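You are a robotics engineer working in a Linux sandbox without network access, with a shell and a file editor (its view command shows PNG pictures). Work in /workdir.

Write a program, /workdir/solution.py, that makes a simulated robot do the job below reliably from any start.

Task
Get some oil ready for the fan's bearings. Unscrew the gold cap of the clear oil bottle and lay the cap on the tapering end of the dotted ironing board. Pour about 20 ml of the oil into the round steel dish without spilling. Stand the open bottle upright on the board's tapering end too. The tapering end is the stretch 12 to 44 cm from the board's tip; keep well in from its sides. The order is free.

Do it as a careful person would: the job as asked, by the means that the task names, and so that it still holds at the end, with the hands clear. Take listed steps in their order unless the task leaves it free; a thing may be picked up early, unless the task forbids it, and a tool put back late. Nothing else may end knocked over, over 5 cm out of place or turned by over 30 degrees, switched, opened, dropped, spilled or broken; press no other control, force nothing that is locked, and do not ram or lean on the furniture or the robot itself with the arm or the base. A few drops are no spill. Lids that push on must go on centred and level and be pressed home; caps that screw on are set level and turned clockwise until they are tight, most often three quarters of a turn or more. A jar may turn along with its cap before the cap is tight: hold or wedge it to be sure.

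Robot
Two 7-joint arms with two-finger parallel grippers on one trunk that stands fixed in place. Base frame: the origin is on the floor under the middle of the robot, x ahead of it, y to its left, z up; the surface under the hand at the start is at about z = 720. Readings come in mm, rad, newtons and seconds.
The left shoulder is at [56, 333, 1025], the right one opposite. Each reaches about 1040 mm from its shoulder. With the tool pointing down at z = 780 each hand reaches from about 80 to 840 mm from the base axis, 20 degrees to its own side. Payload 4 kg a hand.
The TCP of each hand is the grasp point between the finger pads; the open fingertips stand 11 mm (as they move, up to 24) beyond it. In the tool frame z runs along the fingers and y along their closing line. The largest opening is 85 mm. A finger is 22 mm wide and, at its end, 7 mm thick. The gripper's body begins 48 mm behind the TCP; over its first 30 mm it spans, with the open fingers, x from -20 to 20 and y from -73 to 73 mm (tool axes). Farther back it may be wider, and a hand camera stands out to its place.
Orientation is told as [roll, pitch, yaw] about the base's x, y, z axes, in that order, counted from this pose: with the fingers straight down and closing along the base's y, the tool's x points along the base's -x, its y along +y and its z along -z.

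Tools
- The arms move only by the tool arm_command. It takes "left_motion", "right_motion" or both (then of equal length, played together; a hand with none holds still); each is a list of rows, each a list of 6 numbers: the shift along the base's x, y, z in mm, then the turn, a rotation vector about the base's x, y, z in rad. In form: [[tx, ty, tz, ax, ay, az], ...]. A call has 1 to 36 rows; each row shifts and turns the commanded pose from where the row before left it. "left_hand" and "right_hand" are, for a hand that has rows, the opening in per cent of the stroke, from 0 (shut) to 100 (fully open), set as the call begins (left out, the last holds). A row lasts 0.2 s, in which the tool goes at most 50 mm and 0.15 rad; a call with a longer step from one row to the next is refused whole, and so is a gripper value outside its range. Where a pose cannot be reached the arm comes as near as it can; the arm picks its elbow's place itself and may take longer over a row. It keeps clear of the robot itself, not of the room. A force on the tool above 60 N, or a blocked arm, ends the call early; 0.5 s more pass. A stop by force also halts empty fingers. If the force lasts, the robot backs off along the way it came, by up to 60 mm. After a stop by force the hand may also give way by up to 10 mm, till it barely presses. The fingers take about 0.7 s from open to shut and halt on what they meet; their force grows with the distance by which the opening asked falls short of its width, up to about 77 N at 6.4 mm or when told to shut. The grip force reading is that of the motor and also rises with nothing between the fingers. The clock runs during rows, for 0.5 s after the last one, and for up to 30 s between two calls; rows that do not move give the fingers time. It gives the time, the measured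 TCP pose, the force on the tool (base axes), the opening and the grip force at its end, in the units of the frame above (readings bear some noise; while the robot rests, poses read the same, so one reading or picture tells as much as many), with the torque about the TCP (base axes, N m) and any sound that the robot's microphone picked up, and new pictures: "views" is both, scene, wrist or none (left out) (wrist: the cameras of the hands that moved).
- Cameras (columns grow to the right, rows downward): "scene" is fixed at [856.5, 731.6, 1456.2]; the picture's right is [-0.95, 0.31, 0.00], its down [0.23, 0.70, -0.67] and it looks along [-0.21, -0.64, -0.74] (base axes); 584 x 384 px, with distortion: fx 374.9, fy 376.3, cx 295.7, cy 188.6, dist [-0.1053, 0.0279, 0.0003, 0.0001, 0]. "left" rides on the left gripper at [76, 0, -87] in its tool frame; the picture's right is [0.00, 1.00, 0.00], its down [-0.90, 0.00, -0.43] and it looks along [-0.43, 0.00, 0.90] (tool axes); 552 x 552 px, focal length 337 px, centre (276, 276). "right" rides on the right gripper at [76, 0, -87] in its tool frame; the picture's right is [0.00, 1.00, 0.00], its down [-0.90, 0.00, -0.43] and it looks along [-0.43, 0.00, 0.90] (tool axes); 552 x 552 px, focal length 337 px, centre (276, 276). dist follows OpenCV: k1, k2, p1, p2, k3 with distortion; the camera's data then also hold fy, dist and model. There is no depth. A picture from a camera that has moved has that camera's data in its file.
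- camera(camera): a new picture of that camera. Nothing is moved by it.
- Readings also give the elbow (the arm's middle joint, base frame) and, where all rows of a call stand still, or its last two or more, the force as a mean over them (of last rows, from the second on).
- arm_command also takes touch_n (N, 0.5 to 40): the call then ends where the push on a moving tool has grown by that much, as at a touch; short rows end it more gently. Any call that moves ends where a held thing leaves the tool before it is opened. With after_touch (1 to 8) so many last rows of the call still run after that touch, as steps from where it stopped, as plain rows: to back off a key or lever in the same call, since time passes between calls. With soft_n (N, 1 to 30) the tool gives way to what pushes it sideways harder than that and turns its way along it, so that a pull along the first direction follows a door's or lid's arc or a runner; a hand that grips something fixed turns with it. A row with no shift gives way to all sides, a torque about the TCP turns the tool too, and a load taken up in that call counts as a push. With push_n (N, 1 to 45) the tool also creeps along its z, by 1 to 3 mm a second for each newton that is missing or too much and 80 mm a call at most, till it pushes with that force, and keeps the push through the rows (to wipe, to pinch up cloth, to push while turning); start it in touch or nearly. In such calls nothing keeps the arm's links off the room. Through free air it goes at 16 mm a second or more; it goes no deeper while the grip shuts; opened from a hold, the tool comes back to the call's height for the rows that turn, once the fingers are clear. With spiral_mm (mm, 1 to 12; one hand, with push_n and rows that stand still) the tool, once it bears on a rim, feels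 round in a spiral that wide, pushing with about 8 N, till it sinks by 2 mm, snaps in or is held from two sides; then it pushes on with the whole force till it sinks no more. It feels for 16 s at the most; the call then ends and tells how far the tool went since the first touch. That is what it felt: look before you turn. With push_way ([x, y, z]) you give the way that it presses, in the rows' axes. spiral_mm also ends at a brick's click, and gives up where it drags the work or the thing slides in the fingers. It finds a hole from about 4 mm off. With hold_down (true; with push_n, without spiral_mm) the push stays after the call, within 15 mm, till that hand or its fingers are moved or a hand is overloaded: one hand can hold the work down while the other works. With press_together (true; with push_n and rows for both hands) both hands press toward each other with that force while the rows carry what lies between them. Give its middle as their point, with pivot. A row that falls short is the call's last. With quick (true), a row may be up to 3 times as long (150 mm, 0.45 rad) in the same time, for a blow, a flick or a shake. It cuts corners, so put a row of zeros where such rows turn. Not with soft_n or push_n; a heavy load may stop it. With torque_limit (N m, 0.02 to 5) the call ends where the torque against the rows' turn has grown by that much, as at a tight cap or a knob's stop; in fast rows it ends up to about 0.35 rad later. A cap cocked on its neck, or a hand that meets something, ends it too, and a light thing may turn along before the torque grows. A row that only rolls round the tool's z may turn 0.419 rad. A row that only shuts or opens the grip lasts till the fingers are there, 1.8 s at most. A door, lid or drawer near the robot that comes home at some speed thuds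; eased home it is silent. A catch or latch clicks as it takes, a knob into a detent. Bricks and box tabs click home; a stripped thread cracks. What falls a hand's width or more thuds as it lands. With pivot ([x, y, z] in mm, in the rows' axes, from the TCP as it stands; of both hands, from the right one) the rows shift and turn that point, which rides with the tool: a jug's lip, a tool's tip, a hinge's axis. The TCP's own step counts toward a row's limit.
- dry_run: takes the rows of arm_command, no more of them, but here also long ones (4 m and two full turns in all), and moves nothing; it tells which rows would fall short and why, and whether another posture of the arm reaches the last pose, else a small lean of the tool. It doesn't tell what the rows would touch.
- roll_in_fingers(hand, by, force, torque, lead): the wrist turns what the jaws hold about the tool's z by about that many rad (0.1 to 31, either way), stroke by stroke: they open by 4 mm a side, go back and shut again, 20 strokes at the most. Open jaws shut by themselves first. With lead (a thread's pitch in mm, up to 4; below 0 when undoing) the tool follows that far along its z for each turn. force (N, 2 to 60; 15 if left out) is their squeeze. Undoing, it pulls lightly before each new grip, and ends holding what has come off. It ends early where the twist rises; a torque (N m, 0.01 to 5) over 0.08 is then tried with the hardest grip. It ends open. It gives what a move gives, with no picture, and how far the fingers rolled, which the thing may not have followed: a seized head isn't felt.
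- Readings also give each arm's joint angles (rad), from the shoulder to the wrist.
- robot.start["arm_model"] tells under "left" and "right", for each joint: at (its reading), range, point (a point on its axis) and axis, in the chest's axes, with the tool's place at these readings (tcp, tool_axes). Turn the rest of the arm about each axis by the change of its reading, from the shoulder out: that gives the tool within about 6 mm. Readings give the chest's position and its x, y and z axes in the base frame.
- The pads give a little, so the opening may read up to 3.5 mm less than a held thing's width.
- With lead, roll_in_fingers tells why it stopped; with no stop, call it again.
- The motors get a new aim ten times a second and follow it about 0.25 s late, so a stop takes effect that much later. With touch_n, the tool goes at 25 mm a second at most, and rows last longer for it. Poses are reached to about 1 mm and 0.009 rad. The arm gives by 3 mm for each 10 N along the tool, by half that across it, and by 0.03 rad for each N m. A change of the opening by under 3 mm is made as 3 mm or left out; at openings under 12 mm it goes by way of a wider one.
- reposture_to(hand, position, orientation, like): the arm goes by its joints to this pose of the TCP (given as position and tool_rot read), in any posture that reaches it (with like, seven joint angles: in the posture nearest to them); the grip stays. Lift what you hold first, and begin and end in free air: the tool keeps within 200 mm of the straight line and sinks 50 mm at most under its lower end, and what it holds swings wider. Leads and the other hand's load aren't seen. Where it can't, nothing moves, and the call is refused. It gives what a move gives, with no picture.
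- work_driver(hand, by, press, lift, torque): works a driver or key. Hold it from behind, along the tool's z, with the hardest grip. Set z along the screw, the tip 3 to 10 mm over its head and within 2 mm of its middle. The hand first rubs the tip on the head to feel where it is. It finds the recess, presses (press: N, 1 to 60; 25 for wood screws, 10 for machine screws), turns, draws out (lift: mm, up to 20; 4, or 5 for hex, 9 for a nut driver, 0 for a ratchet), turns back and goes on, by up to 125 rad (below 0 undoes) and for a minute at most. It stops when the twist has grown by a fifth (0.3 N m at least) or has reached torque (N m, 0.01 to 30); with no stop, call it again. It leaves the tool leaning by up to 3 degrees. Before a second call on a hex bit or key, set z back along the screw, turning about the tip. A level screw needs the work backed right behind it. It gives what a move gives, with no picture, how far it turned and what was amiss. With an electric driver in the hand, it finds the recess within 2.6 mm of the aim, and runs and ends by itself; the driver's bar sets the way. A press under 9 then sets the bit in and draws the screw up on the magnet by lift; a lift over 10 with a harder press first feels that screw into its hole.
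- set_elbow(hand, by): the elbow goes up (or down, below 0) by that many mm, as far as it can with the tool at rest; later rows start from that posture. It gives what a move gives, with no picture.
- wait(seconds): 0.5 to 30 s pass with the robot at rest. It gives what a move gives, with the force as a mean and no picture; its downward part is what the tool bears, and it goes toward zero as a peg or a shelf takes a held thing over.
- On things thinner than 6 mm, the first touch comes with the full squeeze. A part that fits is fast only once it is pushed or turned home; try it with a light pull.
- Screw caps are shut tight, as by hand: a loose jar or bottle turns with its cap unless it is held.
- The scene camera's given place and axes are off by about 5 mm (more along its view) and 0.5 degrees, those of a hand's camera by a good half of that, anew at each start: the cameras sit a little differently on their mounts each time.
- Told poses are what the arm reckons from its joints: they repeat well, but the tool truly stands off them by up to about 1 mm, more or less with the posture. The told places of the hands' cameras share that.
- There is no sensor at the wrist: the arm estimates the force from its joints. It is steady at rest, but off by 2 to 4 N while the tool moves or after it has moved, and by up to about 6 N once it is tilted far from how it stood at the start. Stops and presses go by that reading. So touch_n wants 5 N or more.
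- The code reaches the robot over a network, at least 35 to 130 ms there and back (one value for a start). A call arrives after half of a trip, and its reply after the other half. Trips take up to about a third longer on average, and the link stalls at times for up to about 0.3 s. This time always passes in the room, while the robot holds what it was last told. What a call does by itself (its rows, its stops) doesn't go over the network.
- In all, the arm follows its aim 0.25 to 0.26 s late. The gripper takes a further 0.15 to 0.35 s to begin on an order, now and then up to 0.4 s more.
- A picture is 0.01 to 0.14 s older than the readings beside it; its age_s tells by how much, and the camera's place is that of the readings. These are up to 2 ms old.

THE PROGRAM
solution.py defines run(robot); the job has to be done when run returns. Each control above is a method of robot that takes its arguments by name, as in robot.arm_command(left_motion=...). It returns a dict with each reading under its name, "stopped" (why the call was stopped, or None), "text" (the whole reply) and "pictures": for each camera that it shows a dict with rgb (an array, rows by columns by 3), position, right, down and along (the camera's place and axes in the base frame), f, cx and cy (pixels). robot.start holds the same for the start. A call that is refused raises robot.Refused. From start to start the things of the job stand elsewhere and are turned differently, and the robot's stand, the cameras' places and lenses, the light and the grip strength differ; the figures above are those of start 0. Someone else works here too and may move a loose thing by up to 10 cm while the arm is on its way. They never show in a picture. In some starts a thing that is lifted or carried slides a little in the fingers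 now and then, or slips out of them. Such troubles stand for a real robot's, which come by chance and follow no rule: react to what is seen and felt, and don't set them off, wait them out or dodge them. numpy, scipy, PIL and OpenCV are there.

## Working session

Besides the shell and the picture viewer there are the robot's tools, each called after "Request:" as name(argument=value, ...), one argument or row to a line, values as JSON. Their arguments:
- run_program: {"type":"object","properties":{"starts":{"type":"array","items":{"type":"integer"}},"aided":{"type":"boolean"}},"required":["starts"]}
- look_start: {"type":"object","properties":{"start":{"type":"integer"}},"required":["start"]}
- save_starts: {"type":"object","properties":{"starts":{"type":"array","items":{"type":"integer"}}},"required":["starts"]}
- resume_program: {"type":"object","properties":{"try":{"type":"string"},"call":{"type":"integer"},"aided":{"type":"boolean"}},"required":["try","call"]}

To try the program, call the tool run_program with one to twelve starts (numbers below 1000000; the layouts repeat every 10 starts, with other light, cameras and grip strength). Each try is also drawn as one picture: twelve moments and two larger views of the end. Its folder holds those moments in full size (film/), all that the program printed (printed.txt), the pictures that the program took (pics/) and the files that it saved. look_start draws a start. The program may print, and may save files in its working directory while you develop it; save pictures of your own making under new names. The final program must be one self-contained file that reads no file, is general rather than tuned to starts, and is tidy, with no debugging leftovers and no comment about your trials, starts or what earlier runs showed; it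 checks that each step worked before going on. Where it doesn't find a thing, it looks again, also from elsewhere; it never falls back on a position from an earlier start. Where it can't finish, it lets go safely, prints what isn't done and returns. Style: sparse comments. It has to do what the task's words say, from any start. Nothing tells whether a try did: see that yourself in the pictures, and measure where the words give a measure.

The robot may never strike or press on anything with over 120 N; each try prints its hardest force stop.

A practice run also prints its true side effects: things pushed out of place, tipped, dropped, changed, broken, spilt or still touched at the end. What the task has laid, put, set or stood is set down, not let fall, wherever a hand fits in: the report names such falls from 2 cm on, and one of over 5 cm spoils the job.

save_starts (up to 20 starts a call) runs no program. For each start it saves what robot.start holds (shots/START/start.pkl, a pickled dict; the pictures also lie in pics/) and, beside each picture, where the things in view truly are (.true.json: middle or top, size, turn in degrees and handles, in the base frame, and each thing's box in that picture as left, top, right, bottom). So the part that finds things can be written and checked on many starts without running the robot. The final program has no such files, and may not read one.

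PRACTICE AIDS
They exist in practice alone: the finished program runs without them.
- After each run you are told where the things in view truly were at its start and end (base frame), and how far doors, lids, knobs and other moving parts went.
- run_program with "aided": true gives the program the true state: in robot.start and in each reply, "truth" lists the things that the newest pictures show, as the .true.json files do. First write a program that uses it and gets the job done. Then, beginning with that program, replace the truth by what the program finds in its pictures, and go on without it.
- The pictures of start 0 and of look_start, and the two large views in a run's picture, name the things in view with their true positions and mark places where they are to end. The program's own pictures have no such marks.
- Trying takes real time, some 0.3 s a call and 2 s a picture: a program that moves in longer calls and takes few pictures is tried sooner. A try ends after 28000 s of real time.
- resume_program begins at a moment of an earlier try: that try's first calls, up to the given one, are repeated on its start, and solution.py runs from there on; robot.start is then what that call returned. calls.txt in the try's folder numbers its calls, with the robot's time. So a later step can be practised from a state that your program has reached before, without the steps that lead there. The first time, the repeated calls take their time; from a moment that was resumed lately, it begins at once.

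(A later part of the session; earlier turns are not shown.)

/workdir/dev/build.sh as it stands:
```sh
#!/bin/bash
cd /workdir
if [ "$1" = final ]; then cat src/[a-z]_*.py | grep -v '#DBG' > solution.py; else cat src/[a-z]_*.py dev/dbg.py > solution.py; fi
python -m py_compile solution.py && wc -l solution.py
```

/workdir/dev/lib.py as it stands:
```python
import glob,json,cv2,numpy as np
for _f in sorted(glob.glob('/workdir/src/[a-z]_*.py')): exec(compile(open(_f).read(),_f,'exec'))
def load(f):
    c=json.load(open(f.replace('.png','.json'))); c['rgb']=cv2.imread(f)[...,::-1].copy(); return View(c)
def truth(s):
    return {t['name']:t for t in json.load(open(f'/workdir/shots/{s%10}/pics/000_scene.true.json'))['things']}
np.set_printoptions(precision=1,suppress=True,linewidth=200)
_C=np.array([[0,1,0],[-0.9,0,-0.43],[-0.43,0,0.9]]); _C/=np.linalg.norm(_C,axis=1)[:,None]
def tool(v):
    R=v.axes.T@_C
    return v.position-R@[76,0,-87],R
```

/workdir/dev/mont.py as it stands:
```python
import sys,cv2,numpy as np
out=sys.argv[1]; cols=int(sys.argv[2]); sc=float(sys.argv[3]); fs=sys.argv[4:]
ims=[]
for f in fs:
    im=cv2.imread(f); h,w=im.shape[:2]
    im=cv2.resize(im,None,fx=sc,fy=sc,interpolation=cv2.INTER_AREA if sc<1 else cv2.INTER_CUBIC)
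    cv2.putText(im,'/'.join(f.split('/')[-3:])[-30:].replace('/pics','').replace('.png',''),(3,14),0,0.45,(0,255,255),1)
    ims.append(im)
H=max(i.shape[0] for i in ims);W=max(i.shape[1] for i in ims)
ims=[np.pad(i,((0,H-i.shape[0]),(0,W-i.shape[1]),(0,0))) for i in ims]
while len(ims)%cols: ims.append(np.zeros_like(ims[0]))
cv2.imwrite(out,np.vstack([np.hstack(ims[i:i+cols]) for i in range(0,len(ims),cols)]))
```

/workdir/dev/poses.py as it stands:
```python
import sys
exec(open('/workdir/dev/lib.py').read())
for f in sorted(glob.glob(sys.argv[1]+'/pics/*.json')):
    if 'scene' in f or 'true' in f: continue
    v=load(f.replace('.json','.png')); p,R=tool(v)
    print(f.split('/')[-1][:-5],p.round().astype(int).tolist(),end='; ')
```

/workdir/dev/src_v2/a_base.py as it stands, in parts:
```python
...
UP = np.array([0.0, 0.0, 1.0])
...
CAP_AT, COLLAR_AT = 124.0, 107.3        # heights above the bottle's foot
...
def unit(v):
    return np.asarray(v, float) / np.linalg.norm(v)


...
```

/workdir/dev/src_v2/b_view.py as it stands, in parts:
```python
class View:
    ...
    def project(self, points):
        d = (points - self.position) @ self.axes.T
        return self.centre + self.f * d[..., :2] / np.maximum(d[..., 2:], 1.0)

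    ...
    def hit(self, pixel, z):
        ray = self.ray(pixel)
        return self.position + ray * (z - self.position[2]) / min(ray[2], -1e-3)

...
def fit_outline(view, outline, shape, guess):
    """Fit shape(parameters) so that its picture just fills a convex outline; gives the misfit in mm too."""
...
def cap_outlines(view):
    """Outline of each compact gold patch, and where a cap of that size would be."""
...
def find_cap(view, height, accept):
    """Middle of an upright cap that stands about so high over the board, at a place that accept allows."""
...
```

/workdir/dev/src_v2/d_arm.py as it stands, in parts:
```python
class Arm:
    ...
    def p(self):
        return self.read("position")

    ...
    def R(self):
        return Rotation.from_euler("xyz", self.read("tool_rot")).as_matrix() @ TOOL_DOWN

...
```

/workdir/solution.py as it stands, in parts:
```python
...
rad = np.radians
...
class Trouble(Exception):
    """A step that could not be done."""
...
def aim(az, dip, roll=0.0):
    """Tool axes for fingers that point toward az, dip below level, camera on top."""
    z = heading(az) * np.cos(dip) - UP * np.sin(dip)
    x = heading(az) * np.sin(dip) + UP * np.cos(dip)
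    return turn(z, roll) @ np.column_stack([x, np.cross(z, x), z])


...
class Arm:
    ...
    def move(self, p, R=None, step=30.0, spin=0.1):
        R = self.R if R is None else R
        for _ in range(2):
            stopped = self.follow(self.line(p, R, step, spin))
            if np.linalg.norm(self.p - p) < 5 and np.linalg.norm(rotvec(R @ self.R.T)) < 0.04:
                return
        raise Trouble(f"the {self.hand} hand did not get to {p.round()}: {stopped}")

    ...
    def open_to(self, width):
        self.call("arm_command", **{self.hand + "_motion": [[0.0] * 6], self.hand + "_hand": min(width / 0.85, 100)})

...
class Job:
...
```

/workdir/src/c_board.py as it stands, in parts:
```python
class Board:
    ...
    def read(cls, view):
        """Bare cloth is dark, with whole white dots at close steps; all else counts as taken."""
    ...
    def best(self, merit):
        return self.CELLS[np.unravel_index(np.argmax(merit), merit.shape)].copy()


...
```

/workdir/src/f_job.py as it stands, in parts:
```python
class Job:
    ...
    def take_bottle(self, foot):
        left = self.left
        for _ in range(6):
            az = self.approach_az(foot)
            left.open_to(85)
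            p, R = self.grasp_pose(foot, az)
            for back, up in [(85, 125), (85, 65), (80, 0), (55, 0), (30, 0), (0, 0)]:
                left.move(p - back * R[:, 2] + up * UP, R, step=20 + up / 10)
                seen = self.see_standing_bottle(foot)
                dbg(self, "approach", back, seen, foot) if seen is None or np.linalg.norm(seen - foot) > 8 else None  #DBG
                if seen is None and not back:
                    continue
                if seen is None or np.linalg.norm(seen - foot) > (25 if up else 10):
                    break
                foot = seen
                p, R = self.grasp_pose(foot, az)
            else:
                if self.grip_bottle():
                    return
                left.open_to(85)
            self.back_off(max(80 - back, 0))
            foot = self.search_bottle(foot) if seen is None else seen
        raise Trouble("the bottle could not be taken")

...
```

```bash
cd /workdir; python dev/poses.py runs/021_start72; cat > /tmp/c72.py <<'EOF'
exec(open('/workdir/dev/lib.py').read())
T=np.array([1003,49,844.])
for f in sorted(glob.glob('/workdir/runs/021_start72/pics/*_left.png'))[1:16]:
    v=load(f); out=[]
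    for o,g in cap_outlines(v):
        if np.linalg.norm(v.project(g)-v.project(T))<40:
            c,m=fit_outline(v,o,cap_shape,g); d=np.linalg.norm(c-v.position)
            out.append("%s m%.2f/%.2f"%((c-T).round().astype(int).tolist(),m,0.35+d/500))
    print(f[-12:-4],find_cap(v,CAP_AT,lambda c:True),out)
EOF
echo; python /tmp/c72.py; python dev/mont.py /tmp/m.png 4 0.58 $(ls runs/021_start72/pics/*_left.png | sed -n 4,11p)
```

```text
000_left [539, 322, 1000]; 000_right [445, -114, 1080]; 008_left [601, 290, 1087]; 011_left [601, 50, 1087]; 014_left [791, 120, 981]; 017_left [917, 77, 932]; 020_left [918, 75, 872]; 022_left [922, 75, 805]; 028_left [927, 71, 932]; 030_left [919, 75, 872]; 033_left [921, 74, 805]; 038_left [928, 72, 931]; 041_left [919, 76, 872]; 043_left [922, 73, 806]; 049_left [928, 72, 932]; 051_left [919, 75, 872]; 054_left [921, 75, 805]; 059_left [928, 72, 932]; 062_left [919, 75, 872]; 064_left [921, 73, 806]; 070_left [928, 72, 932]; 072_left [919, 75, 871]; 074_left [922, 74, 806]; 
008_left None []
011_left None []
014_left [1001.1   49.9  844. ] ['[21, -6, -19] m0.45/1.15', '[20, -6, -18] m0.43/1.15', '[22, -6, -19] m0.43/1.15', '[21, -6, -19] m0.45/1.15', '[22, -6, -19] m0.43/1.15']
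017_left [1002.8   49.2  844. ] ['[9, -3, -10] m0.21/0.86', '[8, -2, -10] m0.18/0.86', '[9, -3, -11] m0.22/0.86', '[9, -3, -10] m0.21/0.86', '[9, -3, -11] m0.21/0.86']
020_left [1001.2   49.5  844. ] ['[9, -3, -9] m0.22/0.77', '[9, -3, -9] m0.20/0.77', '[9, -3, -9] m0.22/0.77', '[9, -3, -9] m0.22/0.77', '[9, -3, -9] m0.21/0.77']
022_left [1011.4   45.9  837.9] ['[8, -3, -6] m0.23/0.70', '[8, -3, -6] m0.23/0.70', '[12, -4, -8] m0.59/0.71', '[8, -3, -6] m0.24/0.70', '[8, -3, -6] m0.24/0.70']
028_left [1003.3   48.8  844. ] ['[7, -2, -9] m0.20/0.84', '[7, -2, -8] m0.19/0.84', '[7, -2, -9] m0.21/0.84', '[7, -2, -9] m0.20/0.84', '[7, -2, -9] m0.21/0.84']
030_left [1001.3   49.5  844. ] ['[9, -3, -9] m0.22/0.77', '[9, -3, -8] m0.22/0.77', '[9, -3, -9] m0.21/0.77', '[9, -3, -8] m0.24/0.77', '[9, -3, -9] m0.22/0.77']
033_left [1011.9   45.8  837.9] ['[9, -3, -6] m0.28/0.70', '[9, -3, -6] m0.25/0.70', '[12, -4, -8] m0.63/0.71', '[9, -3, -6] m0.27/0.70', '[267, -75, -72] m6.54/1.25', '[13, -5, -8] m0.66/0.71']
038_left [1003.1   49.1  844. ] ['[8, -2, -10] m0.24/0.84', '[8, -2, -10] m0.20/0.84', '[9, -3, -11] m0.24/0.84', '[8, -2, -10] m0.24/0.84', '[8, -3, -11] m0.23/0.84']
041_left [1001.2   49.3  844. ] ['[9, -3, -9] m0.19/0.77', '[9, -3, -9] m0.19/0.77', '[9, -3, -9] m0.19/0.77', '[9, -3, -9] m0.19/0.77', '[9, -3, -9] m0.19/0.77']
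043_left [1012.1   45.8  837.7] ['[9, -3, -6] m0.18/0.70', '[9, -3, -6] m0.19/0.70', '[13, -4, -8] m0.61/0.71', '[9, -3, -6] m0.19/0.70', '[9, -3, -6] m0.19/0.70']
049_left [1003.    48.8  844. ] ['[7, -2, -9] m0.15/0.84', '[7, -2, -9] m0.15/0.84', '[8, -2, -10] m0.15/0.84', '[7, -2, -9] m0.15/0.84', '[8, -3, -10] m0.15/0.84']
051_left [1001.    49.6  844. ] ['[9, -3, -9] m0.22/0.77', '[9, -3, -9] m0.20/0.77', '[9, -3, -9] m0.22/0.77', '[9, -3, -9] m0.22/0.77', '[9, -3, -9] m0.22/0.77']
054_left [1011.7   46.   838. ] ['[9, -3, -6] m0.22/0.70', '[9, -3, -6] m0.21/0.70', '[13, -4, -8] m0.58/0.71', '[9, -3, -6] m0.22/0.70', '[13, -4, -8] m0.60/0.71']
```

View /tmp/m.png

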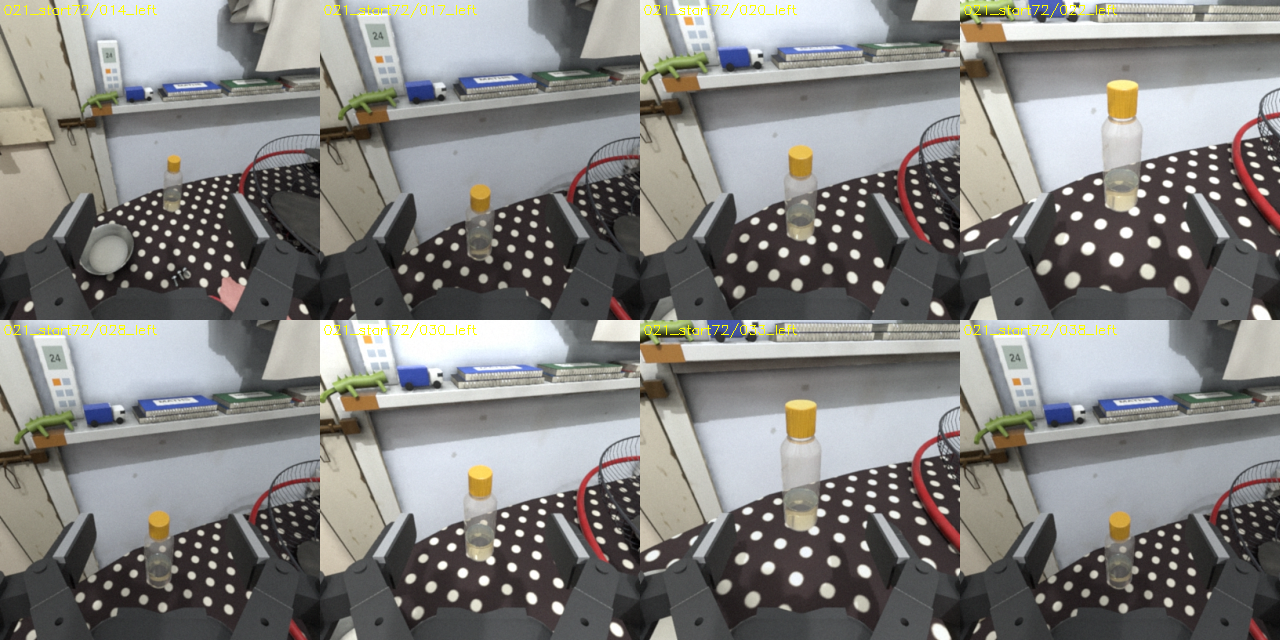

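```bash
cd /workdir; cat > /tmp/est.py <<'EOF'
exec(open('/workdir/dev/lib.py').read())
import pickle
from multiprocessing import Pool
B={0:(932,9),1:(1001,38),2:(1003,49),3:(682,112),4:(777,168),5:(1001,44),6:(873,1),7:(723,127),8:(699,40),9:(919,6)}
def one(d):
    T=np.r_[B[int(d[-1])],844.]; out=[]
    for f in sorted(glob.glob(d+'/pics/*_left.png'))[3:12]:
        v=load(f); p,R=tool(v); h=unit(R[:,2]*[1,1,0]); best=None
        if p[2]>960: continue
        for o,g in cap_outlines(v):
            if np.linalg.norm(v.project(g)-v.project(T))<40:
                c,m=fit_outline(v,o,cap_shape,g)
                if best is None or m<best[0]: best=m,c
        if best is None or best[0]>0.9: continue
        c=best[1]; k=v.hit(v.project(c),844.)
        out.append((d,(T-p)@h,p[2],np.linalg.norm(c-v.position),(c-T)@h,(k-T)@h,(c-T)@np.cross(UP,h),c[2]-844))
        if (T-p)@h<18: break
    return out
ds=[d for d in sorted(glob.glob('runs/0*')) if d[5:8] in('014','018','019','020','021')]
with Pool(2) as P: rows=sum(P.map(one,ds),[])
pickle.dump(rows,open('/tmp/est.pkl','wb'))
A=np.array([r[1:] for r in rows])
for name,m in [('high',A[:,1]>900),('mid',(A[:,1]<900)&(A[:,1]>850)),('80',(A[:,1]<850)&(A[:,0]>72)),('55',(A[:,1]<850)&(A[:,0]<72)&(A[:,0]>48)),('30',(A[:,1]<850)&(A[:,0]<48)&(A[:,0]>20)),('0',(A[:,1]<850)&(A[:,0]<20))]:
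    a=A[m]; s=lambda x:"%.1f±%.1f(max %.1f)"%(x.mean(),x.std(),np.abs(x).max())
    print(name,len(a),'dist %.0f'%a[:,2].mean(),'size',s(a[:,3]),'height',s(a[:,4]),'blend',s(0.5*(a[:,3]+a[:,4])),'lat',s(a[:,5]),'z',s(a[:,6]))
EOF
time python /tmp/est.py
```

```text
high 36 dist 238 size 0.8±4.2(max 8.5) height 1.2±2.4(max 6.9) blend 1.0±2.7(max 7.2) lat -0.1±2.2(max 4.9) z 0.4±4.8(max 11.0)
mid 38 dist 201 size 3.1±3.9(max 9.5) height 1.3±2.8(max 7.8) blend 2.2±2.4(max 7.8) lat -0.1±2.3(max 5.4) z -1.4±3.7(max 8.8)
80 37 dist 166 size 4.2±3.0(max 9.4) height 2.1±6.1(max 15.9) blend 3.2±2.9(max 10.1) lat -0.2±2.2(max 5.3) z -0.8±2.7(max 6.1)
55 35 dist 137 size 3.1±2.9(max 8.4) height 2.6±5.2(max 15.2) blend 2.8±2.6(max 8.9) lat -0.1±2.3(max 5.3) z -0.3±2.5(max 5.7)
30 35 dist 112 size 2.4±2.8(max 7.6) height 2.4±4.7(max 15.2) blend 2.4±2.6(max 8.3) lat -0.2±2.3(max 5.2) z -0.2±2.4(max 5.3)
0 35 dist 83 size 1.8±2.8(max 6.7) height 2.1±4.0(max 11.8) blend 1.9±2.4(max 7.7) lat -0.1±2.4(max 6.4) z 0.0±2.4(max 5.5)
real	0m25.687s
user	0m45.838s
sys	0m0.575s
```

```bash
cd /workdir
python - <<'EOF'
def sub(path, old, new, n=1):
    s = open(path).read()
    assert s.count(old) == n, (path, old, s.count(old))
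    open(path, "w").write(s.replace(old, new))
sub("src/f_job.py", "(25 if up else 10)", "(25 if back > 60 else 10)")
EOF
cat runs/019_start43/log.txt | cut -c1-170; python - <<'EOF'
import glob,re,numpy as np
tags={}
for f in sorted(glob.glob('/workdir/runs/01[4-9]*/log.txt')):
    for l in open(f):
        l=re.sub(r' sw\S+$','',l.strip())
        for t in ('survey','overlook','dish at pour','level','cap up','roll','cap down','set down'):
            if l.split(' ',1)[1].lower().startswith(t): tags.setdefault(t,[]).append(l)
num=lambda s:[float(x) for x in re.findall(r'-?\d+\.?\d*',s)]
print('survey',sorted(num(l)[7] for l in tags['survey']))
print('overlook',sorted(num(l)[-1] for l in tags['overlook'])[:12], 'diff',sorted(round(np.hypot(num(l)[1]-num(l)[4],num(l)[2]-num(l)[5])) for l in tags['overlook'])[-8:])
print('pour',sorted(num(l)[-1] for l in tags['dish at pour']),sorted(round(np.hypot(*num(l)[1:3])) for l in tags['dish at pour']))
print('level',sorted(num(l)[2] for l in tags['level'])[:25])
print('cap up',sorted(num(l)[-2] for l in tags['cap up']),sorted(num(l)[-1] for l in tags['cap up']))
print('set down',sorted(num(l)[1] for l in tags['set down']))
EOF
```

```text
 34.7 survey [811.3 511.7 720. ] [932.  223.5 720. ] 0.89 [array([681., 111., 844.]), array([682.3, 116.1, 844. ])] sw-0.9
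 50.6 gripped [-3.1  1.8  0.7] [-65.4   0.   19.6] sw-1.2
 50.6 work place [ 684. -113.  720.] 41.3 sw-1.2
 65.3 set down -0.3 [ 684.6 -113.5  719.7] [1.5 1.9 4.6] sw-1.1
 77.1 sight [ 685.7 -116.3   -2.     1. ] [-2.   1.   9.5] [0.9 1.2 2.6] [-0.1 -0.  -0.  -0.1  0.1  0.1] sw-1.1
108.0 roll it has come off its thread and is still held [-0.5  0.2 19.1] 24.0 66.4 sw-1.1
124.4 cap up (array([ 684.4, -116.6,  846.7]), array([ 0., -0.,  1.])) 24.0 32.5 sw-1.1
141.9 overlook [934.5 220.5 720. ] [932.  223.5 720. ] 0.9 sw-1.2
141.9 cap place [809. 120. 720.] 52.8 sw-1.2
151.7 cap down 1.7 24.0 sw-1.2
156.9 overlook [934. 221. 720.] [934.5 220.5 720. ] 0.91 sw-1.2
156.9 cap laid [812.4 120.1 732. ] sw-1.2
162.7 home [858. 307. 720.] 56.6 sw-1.1
171.9 set down 0.0 [857.6 307.3 720. ] [1.7 3.  4.8] sw-1.1
174.3 level [33.59, 0.07] [858.3 306.8 826.8] sw-1.1
177.4 gripped [-1.9  0.6  3.2] [-65.7  -0.   19.8] sw-1.1
186.1 dish at pour [-5. -4.  0.] 0.85 sw-0.5
207.6 home [858. 307. 720.] 56.6 sw-1.1
217.1 set down -0.6 [858.8 307.9 719.4] [0.5 4.3 2.5] sw-1.1
219.7 level [16.347, 0.053] [858.9 309.4 826.9] sw-1.1
219.7 poured [96.5 96.5] 33.6 18.7 sw-1.1
223.0 left [860.5 309.1 720. ] sw-1.1
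survey [0.81, 0.82, 0.83, 0.88, 0.88, 0.89, 0.89, 0.9, 0.91, 0.91, 0.92, 0.92, 0.93, 0.93, 0.93, 0.94, 0.94, 0.94, 0.94, 0.94, 0.95, 0.95, 0.95]
overlook [0.8, 0.8, 0.81, 0.81, 0.82, 0.82, 0.83, 0.83, 0.84, 0.85, 0.85, 0.85] diff [5, 6, 7, 7, 8, 9, 9, 11]
pour [0.31, 0.8, 0.8, 0.8, 0.81, 0.82, 0.84, 0.84, 0.85, 0.85, 0.85, 0.86, 0.86, 0.86, 0.88, 0.88, 0.89, 0.89, 0.89, 0.89, 0.89, 0.9, 0.9, 0.9, 0.9, 0.9, 0.9, 0.9] [1, 1, 1, 1, 2, 2, 2, 2, 2, 2, 2, 3, 3, 4, 4, 4, 4, 5, 5, 5, 5, 5, 5, 6, 7, 57, 68, 82]
level [0.018, 0.023, 0.028, 0.029, 0.039, 0.042, 0.043, 0.043, 0.046, 0.048, 0.049, 0.05, 0.053, 0.053, 0.053, 0.053, 0.055, 0.055, 0.057, 0.058, 0.059, 0.061, 0.063, 0.064, 0.065]
cap up [19.1, 23.9, 23.9, 23.9, 24.0, 24.0, 24.0, 24.0, 24.0, 24.0, 24.0, 24.1, 24.1, 24.3, 24.3, 24.3, 24.3, 24.4, 24.4, 24.4, 24.4, 24.4, 24.5, 24.5] [0.1, 25.6, 27.5, 27.8, 32.0, 32.1, 32.5, 35.0, 35.4, 35.5, 35.7, 35.8, 35.9, 36.3, 37.2, 38.6, 39.9, 40.5, 41.1, 43.5, 45.4, 45.4, 45.8, 48.4]
set down [-1.2, -0.8, -0.7, -0.7, -0.6, -0.6, -0.6, -0.4, -0.4, -0.4, -0.4, -0.3, -0.3, -0.3, -0.3, -0.3, -0.2, -0.2, -0.2, -0.2, -0.2, -0.2, -0.1, -0.1, -0.1, -0.1, -0.1, -0.1, -0.0, 0.0, -0.0, -0.0, -0.0, 0.0, -0.0, -0.0, 0.0, 0.0, -0.0, 0.0, -0.0, 0.0, -0.0, 0.0, 0.0, 0.0, 0.0, 0.0, 0.1, 0.1, 0.1, 0.1, 0.1, 0.1, 0.1, 0.1, 0.2, 0.2, 0.2, 0.2, 0.2, 0.2, 0.2, 0.2, 0.2, 0.2, 0.2, 0.2, 0.3, 0.3, 0.3, 0.3, 0.3, 0.3, 0.4, 0.4, 0.5, 0.7, 0.7, 0.7, 1.4]
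```

```bash
cd /workdir; dev/build.sh final; cp solution.py dev/final_v3.py; cat >> solution.py <<'EOF'


def run(robot):
    job = Job(robot)
    names = {t["name"]: t for t in robot.start["truth"]}
    x = names["oil bottle"]["centre"][0]
    if x < 700:
        sweep, calls = job.sweep, []
        def broken(*a):
            sweep(*a); calls.append(1)
            if len(calls) == 2: raise Trouble("injected while tilted")
        job.sweep = broken
    elif x < 900:
        unscrew = job.unscrew
        def broken(cap):
            job.right.move(cap + 45 * UP, aim(rad(60), rad(90)), spin=0.14); job.right.open_to(42); job.right.move(cap + 10 * UP, step=10)
            job.right.open_to(19)
            raise Trouble("injected at the cap")
        job.unscrew = broken
    job.run()
EOF
```

```text
1100 solution.py
```

Request:
run_program(
  starts=[72,73,76],
  aided=true,
)

```text
start 72: the program ran to its end; ended at 229 s after 120 calls; force stops 0; side effects: none; picture: runs/022_start72/film.png
truly, at the start (base frame, mm): oil bottle middle [1003.0, 49.0, 786.0], turned 160.0 degrees; ironing board nose top [845.0, 240.0, 720.0], turned -90.0 degrees; steel parts dish middle [919.0, 191.0, 733.0], turned -22.0 degrees; speed dial middle [313.0, 436.0, 861.0], turned to 0.0 degrees (shut 0.0, open 135.0); fan motor middle [303.0, 491.0, 1073.0], turned to -0.0 degrees (shut -42.0, open 42.0); tilt neck middle [271.0, 467.0, 996.0], turned to 25.0 degrees (shut 0.0, open 25.0); fan cord middle [357.0, 492.0, 749.0]; cross-head screwdriver middle [782.0, 271.0, 733.0], turned 76.0 degrees; fan column middle [284.0, 475.0, 772.0], slid to -0.0 (shut -100.0, open 150.0); fan plug middle [308.0, 563.0, 761.0], turned -160.0 degrees
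truly, at the end (base frame, mm): oil bottle middle [856.0, 307.0, 786.0], turned 175.0 degrees; ironing board nose top [845.0, 240.0, 720.0], turned -90.0 degrees; steel parts dish middle [919.0, 191.0, 733.0], turned -22.0 degrees; cross-head screwdriver middle [782.0, 271.0, 733.0], turned 76.0 degrees; oil bottle cap middle [804.0, 121.0, 732.0], turned 43.0 degrees; cover screw middle [847.0, 83.0, 723.0], turned -80.0 degrees; cover screw middle [853.0, 72.0, 723.0], turned -73.0 degrees; grease tin lid middle [790.0, 45.0, 737.0], turned -90.0 degrees; grease tin middle [790.0, 45.0, 730.0], turned -90.0 degrees; cover screw middle [856.0, 61.0, 723.0], turned -65.0 degrees; small oil cup middle [520.0, -500.0, 734.0], turned -90.0 degrees; fan propeller middle [889.0, -361.0, 756.0], turned -40.0 degrees; pink rag middle [769.0, -24.0, 722.0], its own corners [[694.0, -35.0, 720.0], [745.0, -92.0, 721.0], [835.0, -10.0, 720.0], [801.0, 41.0, 720.0]], 100% lying open; front guard middle [888.0, -345.0, 756.0], turned -90.0 degrees; rim ring middle [885.0, -340.0, 727.0], turned -90.0 degrees
truly, parts that move: speed dial turns from 0 (shut) to 135 (open) degrees: 0 at the start, 0 to 0 on the way, 0 at the end; fan motor turns from -42 (shut) to 42 (open) degrees: -0 at the start, -0 to -0 on the way, -0 at the end; tilt neck turns from 0 (shut) to 25 (open) degrees: 25 at the start, 25 to 25 on the way, 25 at the end; fan column slides from -100 (shut) to 150 (open) mm: -0 at the start, -0 to -0 on the way, -0 at the end; rim ring clip turns from 0 (shut) to 80 (open) degrees: 80 at the start, 80 to 80 on the way, 80 at the end; door bolt slides from 0 (shut) to 34 (open) mm: 0 at the start, 0 to 0 on the way, 0 at the end
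Poured 20.8 ml

start 73: the program ran to its end; ended at 213 s after 113 calls; force stops 0; side effects: none; picture: runs/022_start73/film.png
truly, at the start (base frame, mm): oil bottle middle [682.0, 112.0, 786.0], turned 139.0 degrees; ironing board nose top [845.0, 240.0, 720.0], turned -90.0 degrees; steel parts dish middle [932.0, 220.0, 733.0], turned 115.0 degrees; swing knob middle [353.0, 528.0, 1118.0], slid to 0.0 (shut 0.0, open 9.0); fan motor middle [303.0, 491.0, 1073.0], turned to -0.0 degrees (shut -42.0, open 42.0); tilt neck middle [271.0, 467.0, 996.0], turned to 25.0 degrees (shut 0.0, open 25.0); speed dial middle [313.0, 436.0, 861.0], turned to 0.0 degrees (shut 0.0, open 135.0); motor cover middle [247.0, 449.0, 1106.0], turned -53.0 degrees; motor shaft middle [225.0, 432.0, 1119.0], turned to -0.0 degrees (shut 0.0, open 360.0); oil bottle cap middle [682.0, 112.0, 844.0], turned 139.0 degrees; fan cord middle [357.0, 492.0, 749.0]; fan column middle [284.0, 475.0, 772.0], slid to -0.0 (shut -100.0, open 150.0); cross-head screwdriver middle [782.0, 271.0, 733.0], turned 76.0 degrees; fan plug middle [308.0, 563.0, 761.0], turned -160.0 degrees
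truly, at the end (base frame, mm): oil bottle middle [858.0, 307.0, 786.0], turned 132.0 degrees; ironing board nose top [845.0, 240.0, 720.0], turned -90.0 degrees; steel parts dish middle [932.0, 220.0, 733.0], turned 115.0 degrees; cross-head screwdriver middle [782.0, 271.0, 733.0], turned 76.0 degrees; oil bottle cap middle [805.0, 121.0, 732.0], turned 3.0 degrees; cover screw middle [847.0, 83.0, 723.0], turned -80.0 degrees; cover screw middle [853.0, 72.0, 723.0], turned -73.0 degrees; grease tin lid middle [790.0, 45.0, 737.0], turned -90.0 degrees; grease tin middle [790.0, 45.0, 730.0], turned -90.0 degrees; cover screw middle [856.0, 61.0, 723.0], turned -65.0 degrees; fan propeller middle [889.0, -361.0, 756.0], turned -40.0 degrees; pink rag middle [769.0, -24.0, 722.0], its own corners [[694.0, -35.0, 720.0], [745.0, -92.0, 721.0], [835.0, -10.0, 720.0], [801.0, 41.0, 720.0]], 100% lying open; front guard middle [888.0, -345.0, 756.0], turned -90.0 degrees; rim ring middle [885.0, -340.0, 727.0], turned -90.0 degrees
truly, parts that move: swing knob slides from 0 (shut) to 9 (open) mm: 0 at the start, 0 to 0 on the way, 0 at the end; fan motor turns from -42 (shut) to 42 (open) degrees: -0 at the start, -0 to -0 on the way, -0 at the end; tilt neck turns from 0 (shut) to 25 (open) degrees: 25 at the start, 25 to 25 on the way, 25 at the end; speed dial turns from 0 (shut) to 135 (open) degrees: 0 at the start, 0 to 0 on the way, 0 at the end; motor shaft turns from 0 (shut) to 360 (open) degrees: -0 at the start, -0 to -0 on the way, -0 at the end; fan column slides from -100 (shut) to 150 (open) mm: -0 at the start, -0 to -0 on the way, -0 at the end; rim ring clip turns from 0 (shut) to 80 (open) degrees: 80 at the start, 80 to 80 on the way, 80 at the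 end; door bolt slides from 0 (shut) to 34 (open) mm: 0 at the start, 0 to 0 on the way, 0 at the end
Trouble: injected while tilted
Not done: oil poured

start 76: the program ran to its end; ended at 108 s after 67 calls; force stops 0; side effects: none; picture: runs/022_start76/film.png
truly, at the start (base frame, mm): oil bottle middle [873.0, 1.0, 786.0], turned -17.0 degrees; ironing board nose top [845.0, 240.0, 720.0], turned -90.0 degrees; steel parts dish middle [935.0, 146.0, 733.0], turned 113.0 degrees; speed dial middle [313.0, 436.0, 861.0], turned to 0.0 degrees (shut 0.0, open 135.0); fan motor middle [303.0, 491.0, 1073.0], turned to -0.0 degrees (shut -42.0, open 42.0); motor cover middle [247.0, 449.0, 1106.0], turned -53.0 degrees; swing knob middle [353.0, 528.0, 1118.0], slid to 0.0 (shut 0.0, open 9.0); cross-head screwdriver middle [782.0, 271.0, 733.0], turned 76.0 degrees; fan cord middle [357.0, 492.0, 749.0]; fan column middle [284.0, 475.0, 772.0], slid to -0.0 (shut -100.0, open 150.0); grease tin lid middle [790.0, 45.0, 737.0], turned -90.0 degrees
truly, at the end (base frame, mm): oil bottle middle [857.0, 245.0, 786.0], turned 0.0 degrees; ironing board nose top [845.0, 240.0, 720.0], turned -90.0 degrees; steel parts dish middle [935.0, 146.0, 733.0], turned 113.0 degrees; oil bottle cap middle [857.0, 245.0, 844.0], turned 0.0 degrees; cross-head screwdriver middle [782.0, 271.0, 733.0], turned 76.0 degrees; cover screw middle [847.0, 83.0, 723.0], turned -80.0 degrees; cover screw middle [853.0, 72.0, 723.0], turned -73.0 degrees; cover screw middle [856.0, 61.0, 723.0], turned -65.0 degrees; rim ring clip middle [644.0, -466.0, 727.0], turned to 80.0 degrees (shut 0.0, open 80.0); pink rag middle [769.0, -24.0, 722.0], its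 own corners [[694.0, -35.0, 720.0], [745.0, -92.0, 721.0], [835.0, -10.0, 720.0], [801.0, 41.0, 720.0]], 100% lying open; small oil cup middle [520.0, -500.0, 734.0], turned -90.0 degrees; fan propeller middle [889.0, -361.0, 756.0], turned -40.0 degrees; front guard middle [888.0, -345.0, 756.0], turned -90.0 degrees; rim ring middle [885.0, -340.0, 727.0], turned -90.0 degrees
truly, parts that move: speed dial turns from 0 (shut) to 135 (open) degrees: 0 at the start, 0 to 0 on the way, 0 at the end; fan motor turns from -42 (shut) to 42 (open) degrees: -0 at the start, -0 to -0 on the way, -0 at the end; swing knob slides from 0 (shut) to 9 (open) mm: 0 at the start, 0 to 0 on the way, 0 at the end; fan column slides from -100 (shut) to 150 (open) mm: -0 at the start, -0 to -0 on the way, -0 at the end; rim ring clip turns from 0 (shut) to 80 (open) degrees: 80 at the start, 80 to 80 on the way, 80 at the end; door bolt slides from 0 (shut) to 34 (open) mm: 0 at the start, 0 to 0 on the way, 0 at the end
Trouble: injected at the cap
Not done: cap unscrewed, cap laid, oil poured
```

```bash
cd /workdir; dev/build.sh final; cmp solution.py dev/final_v3.py; tail -4 solution.py
```

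```text
1100 solution.py


def run(robot):
    Job(robot).run()
```

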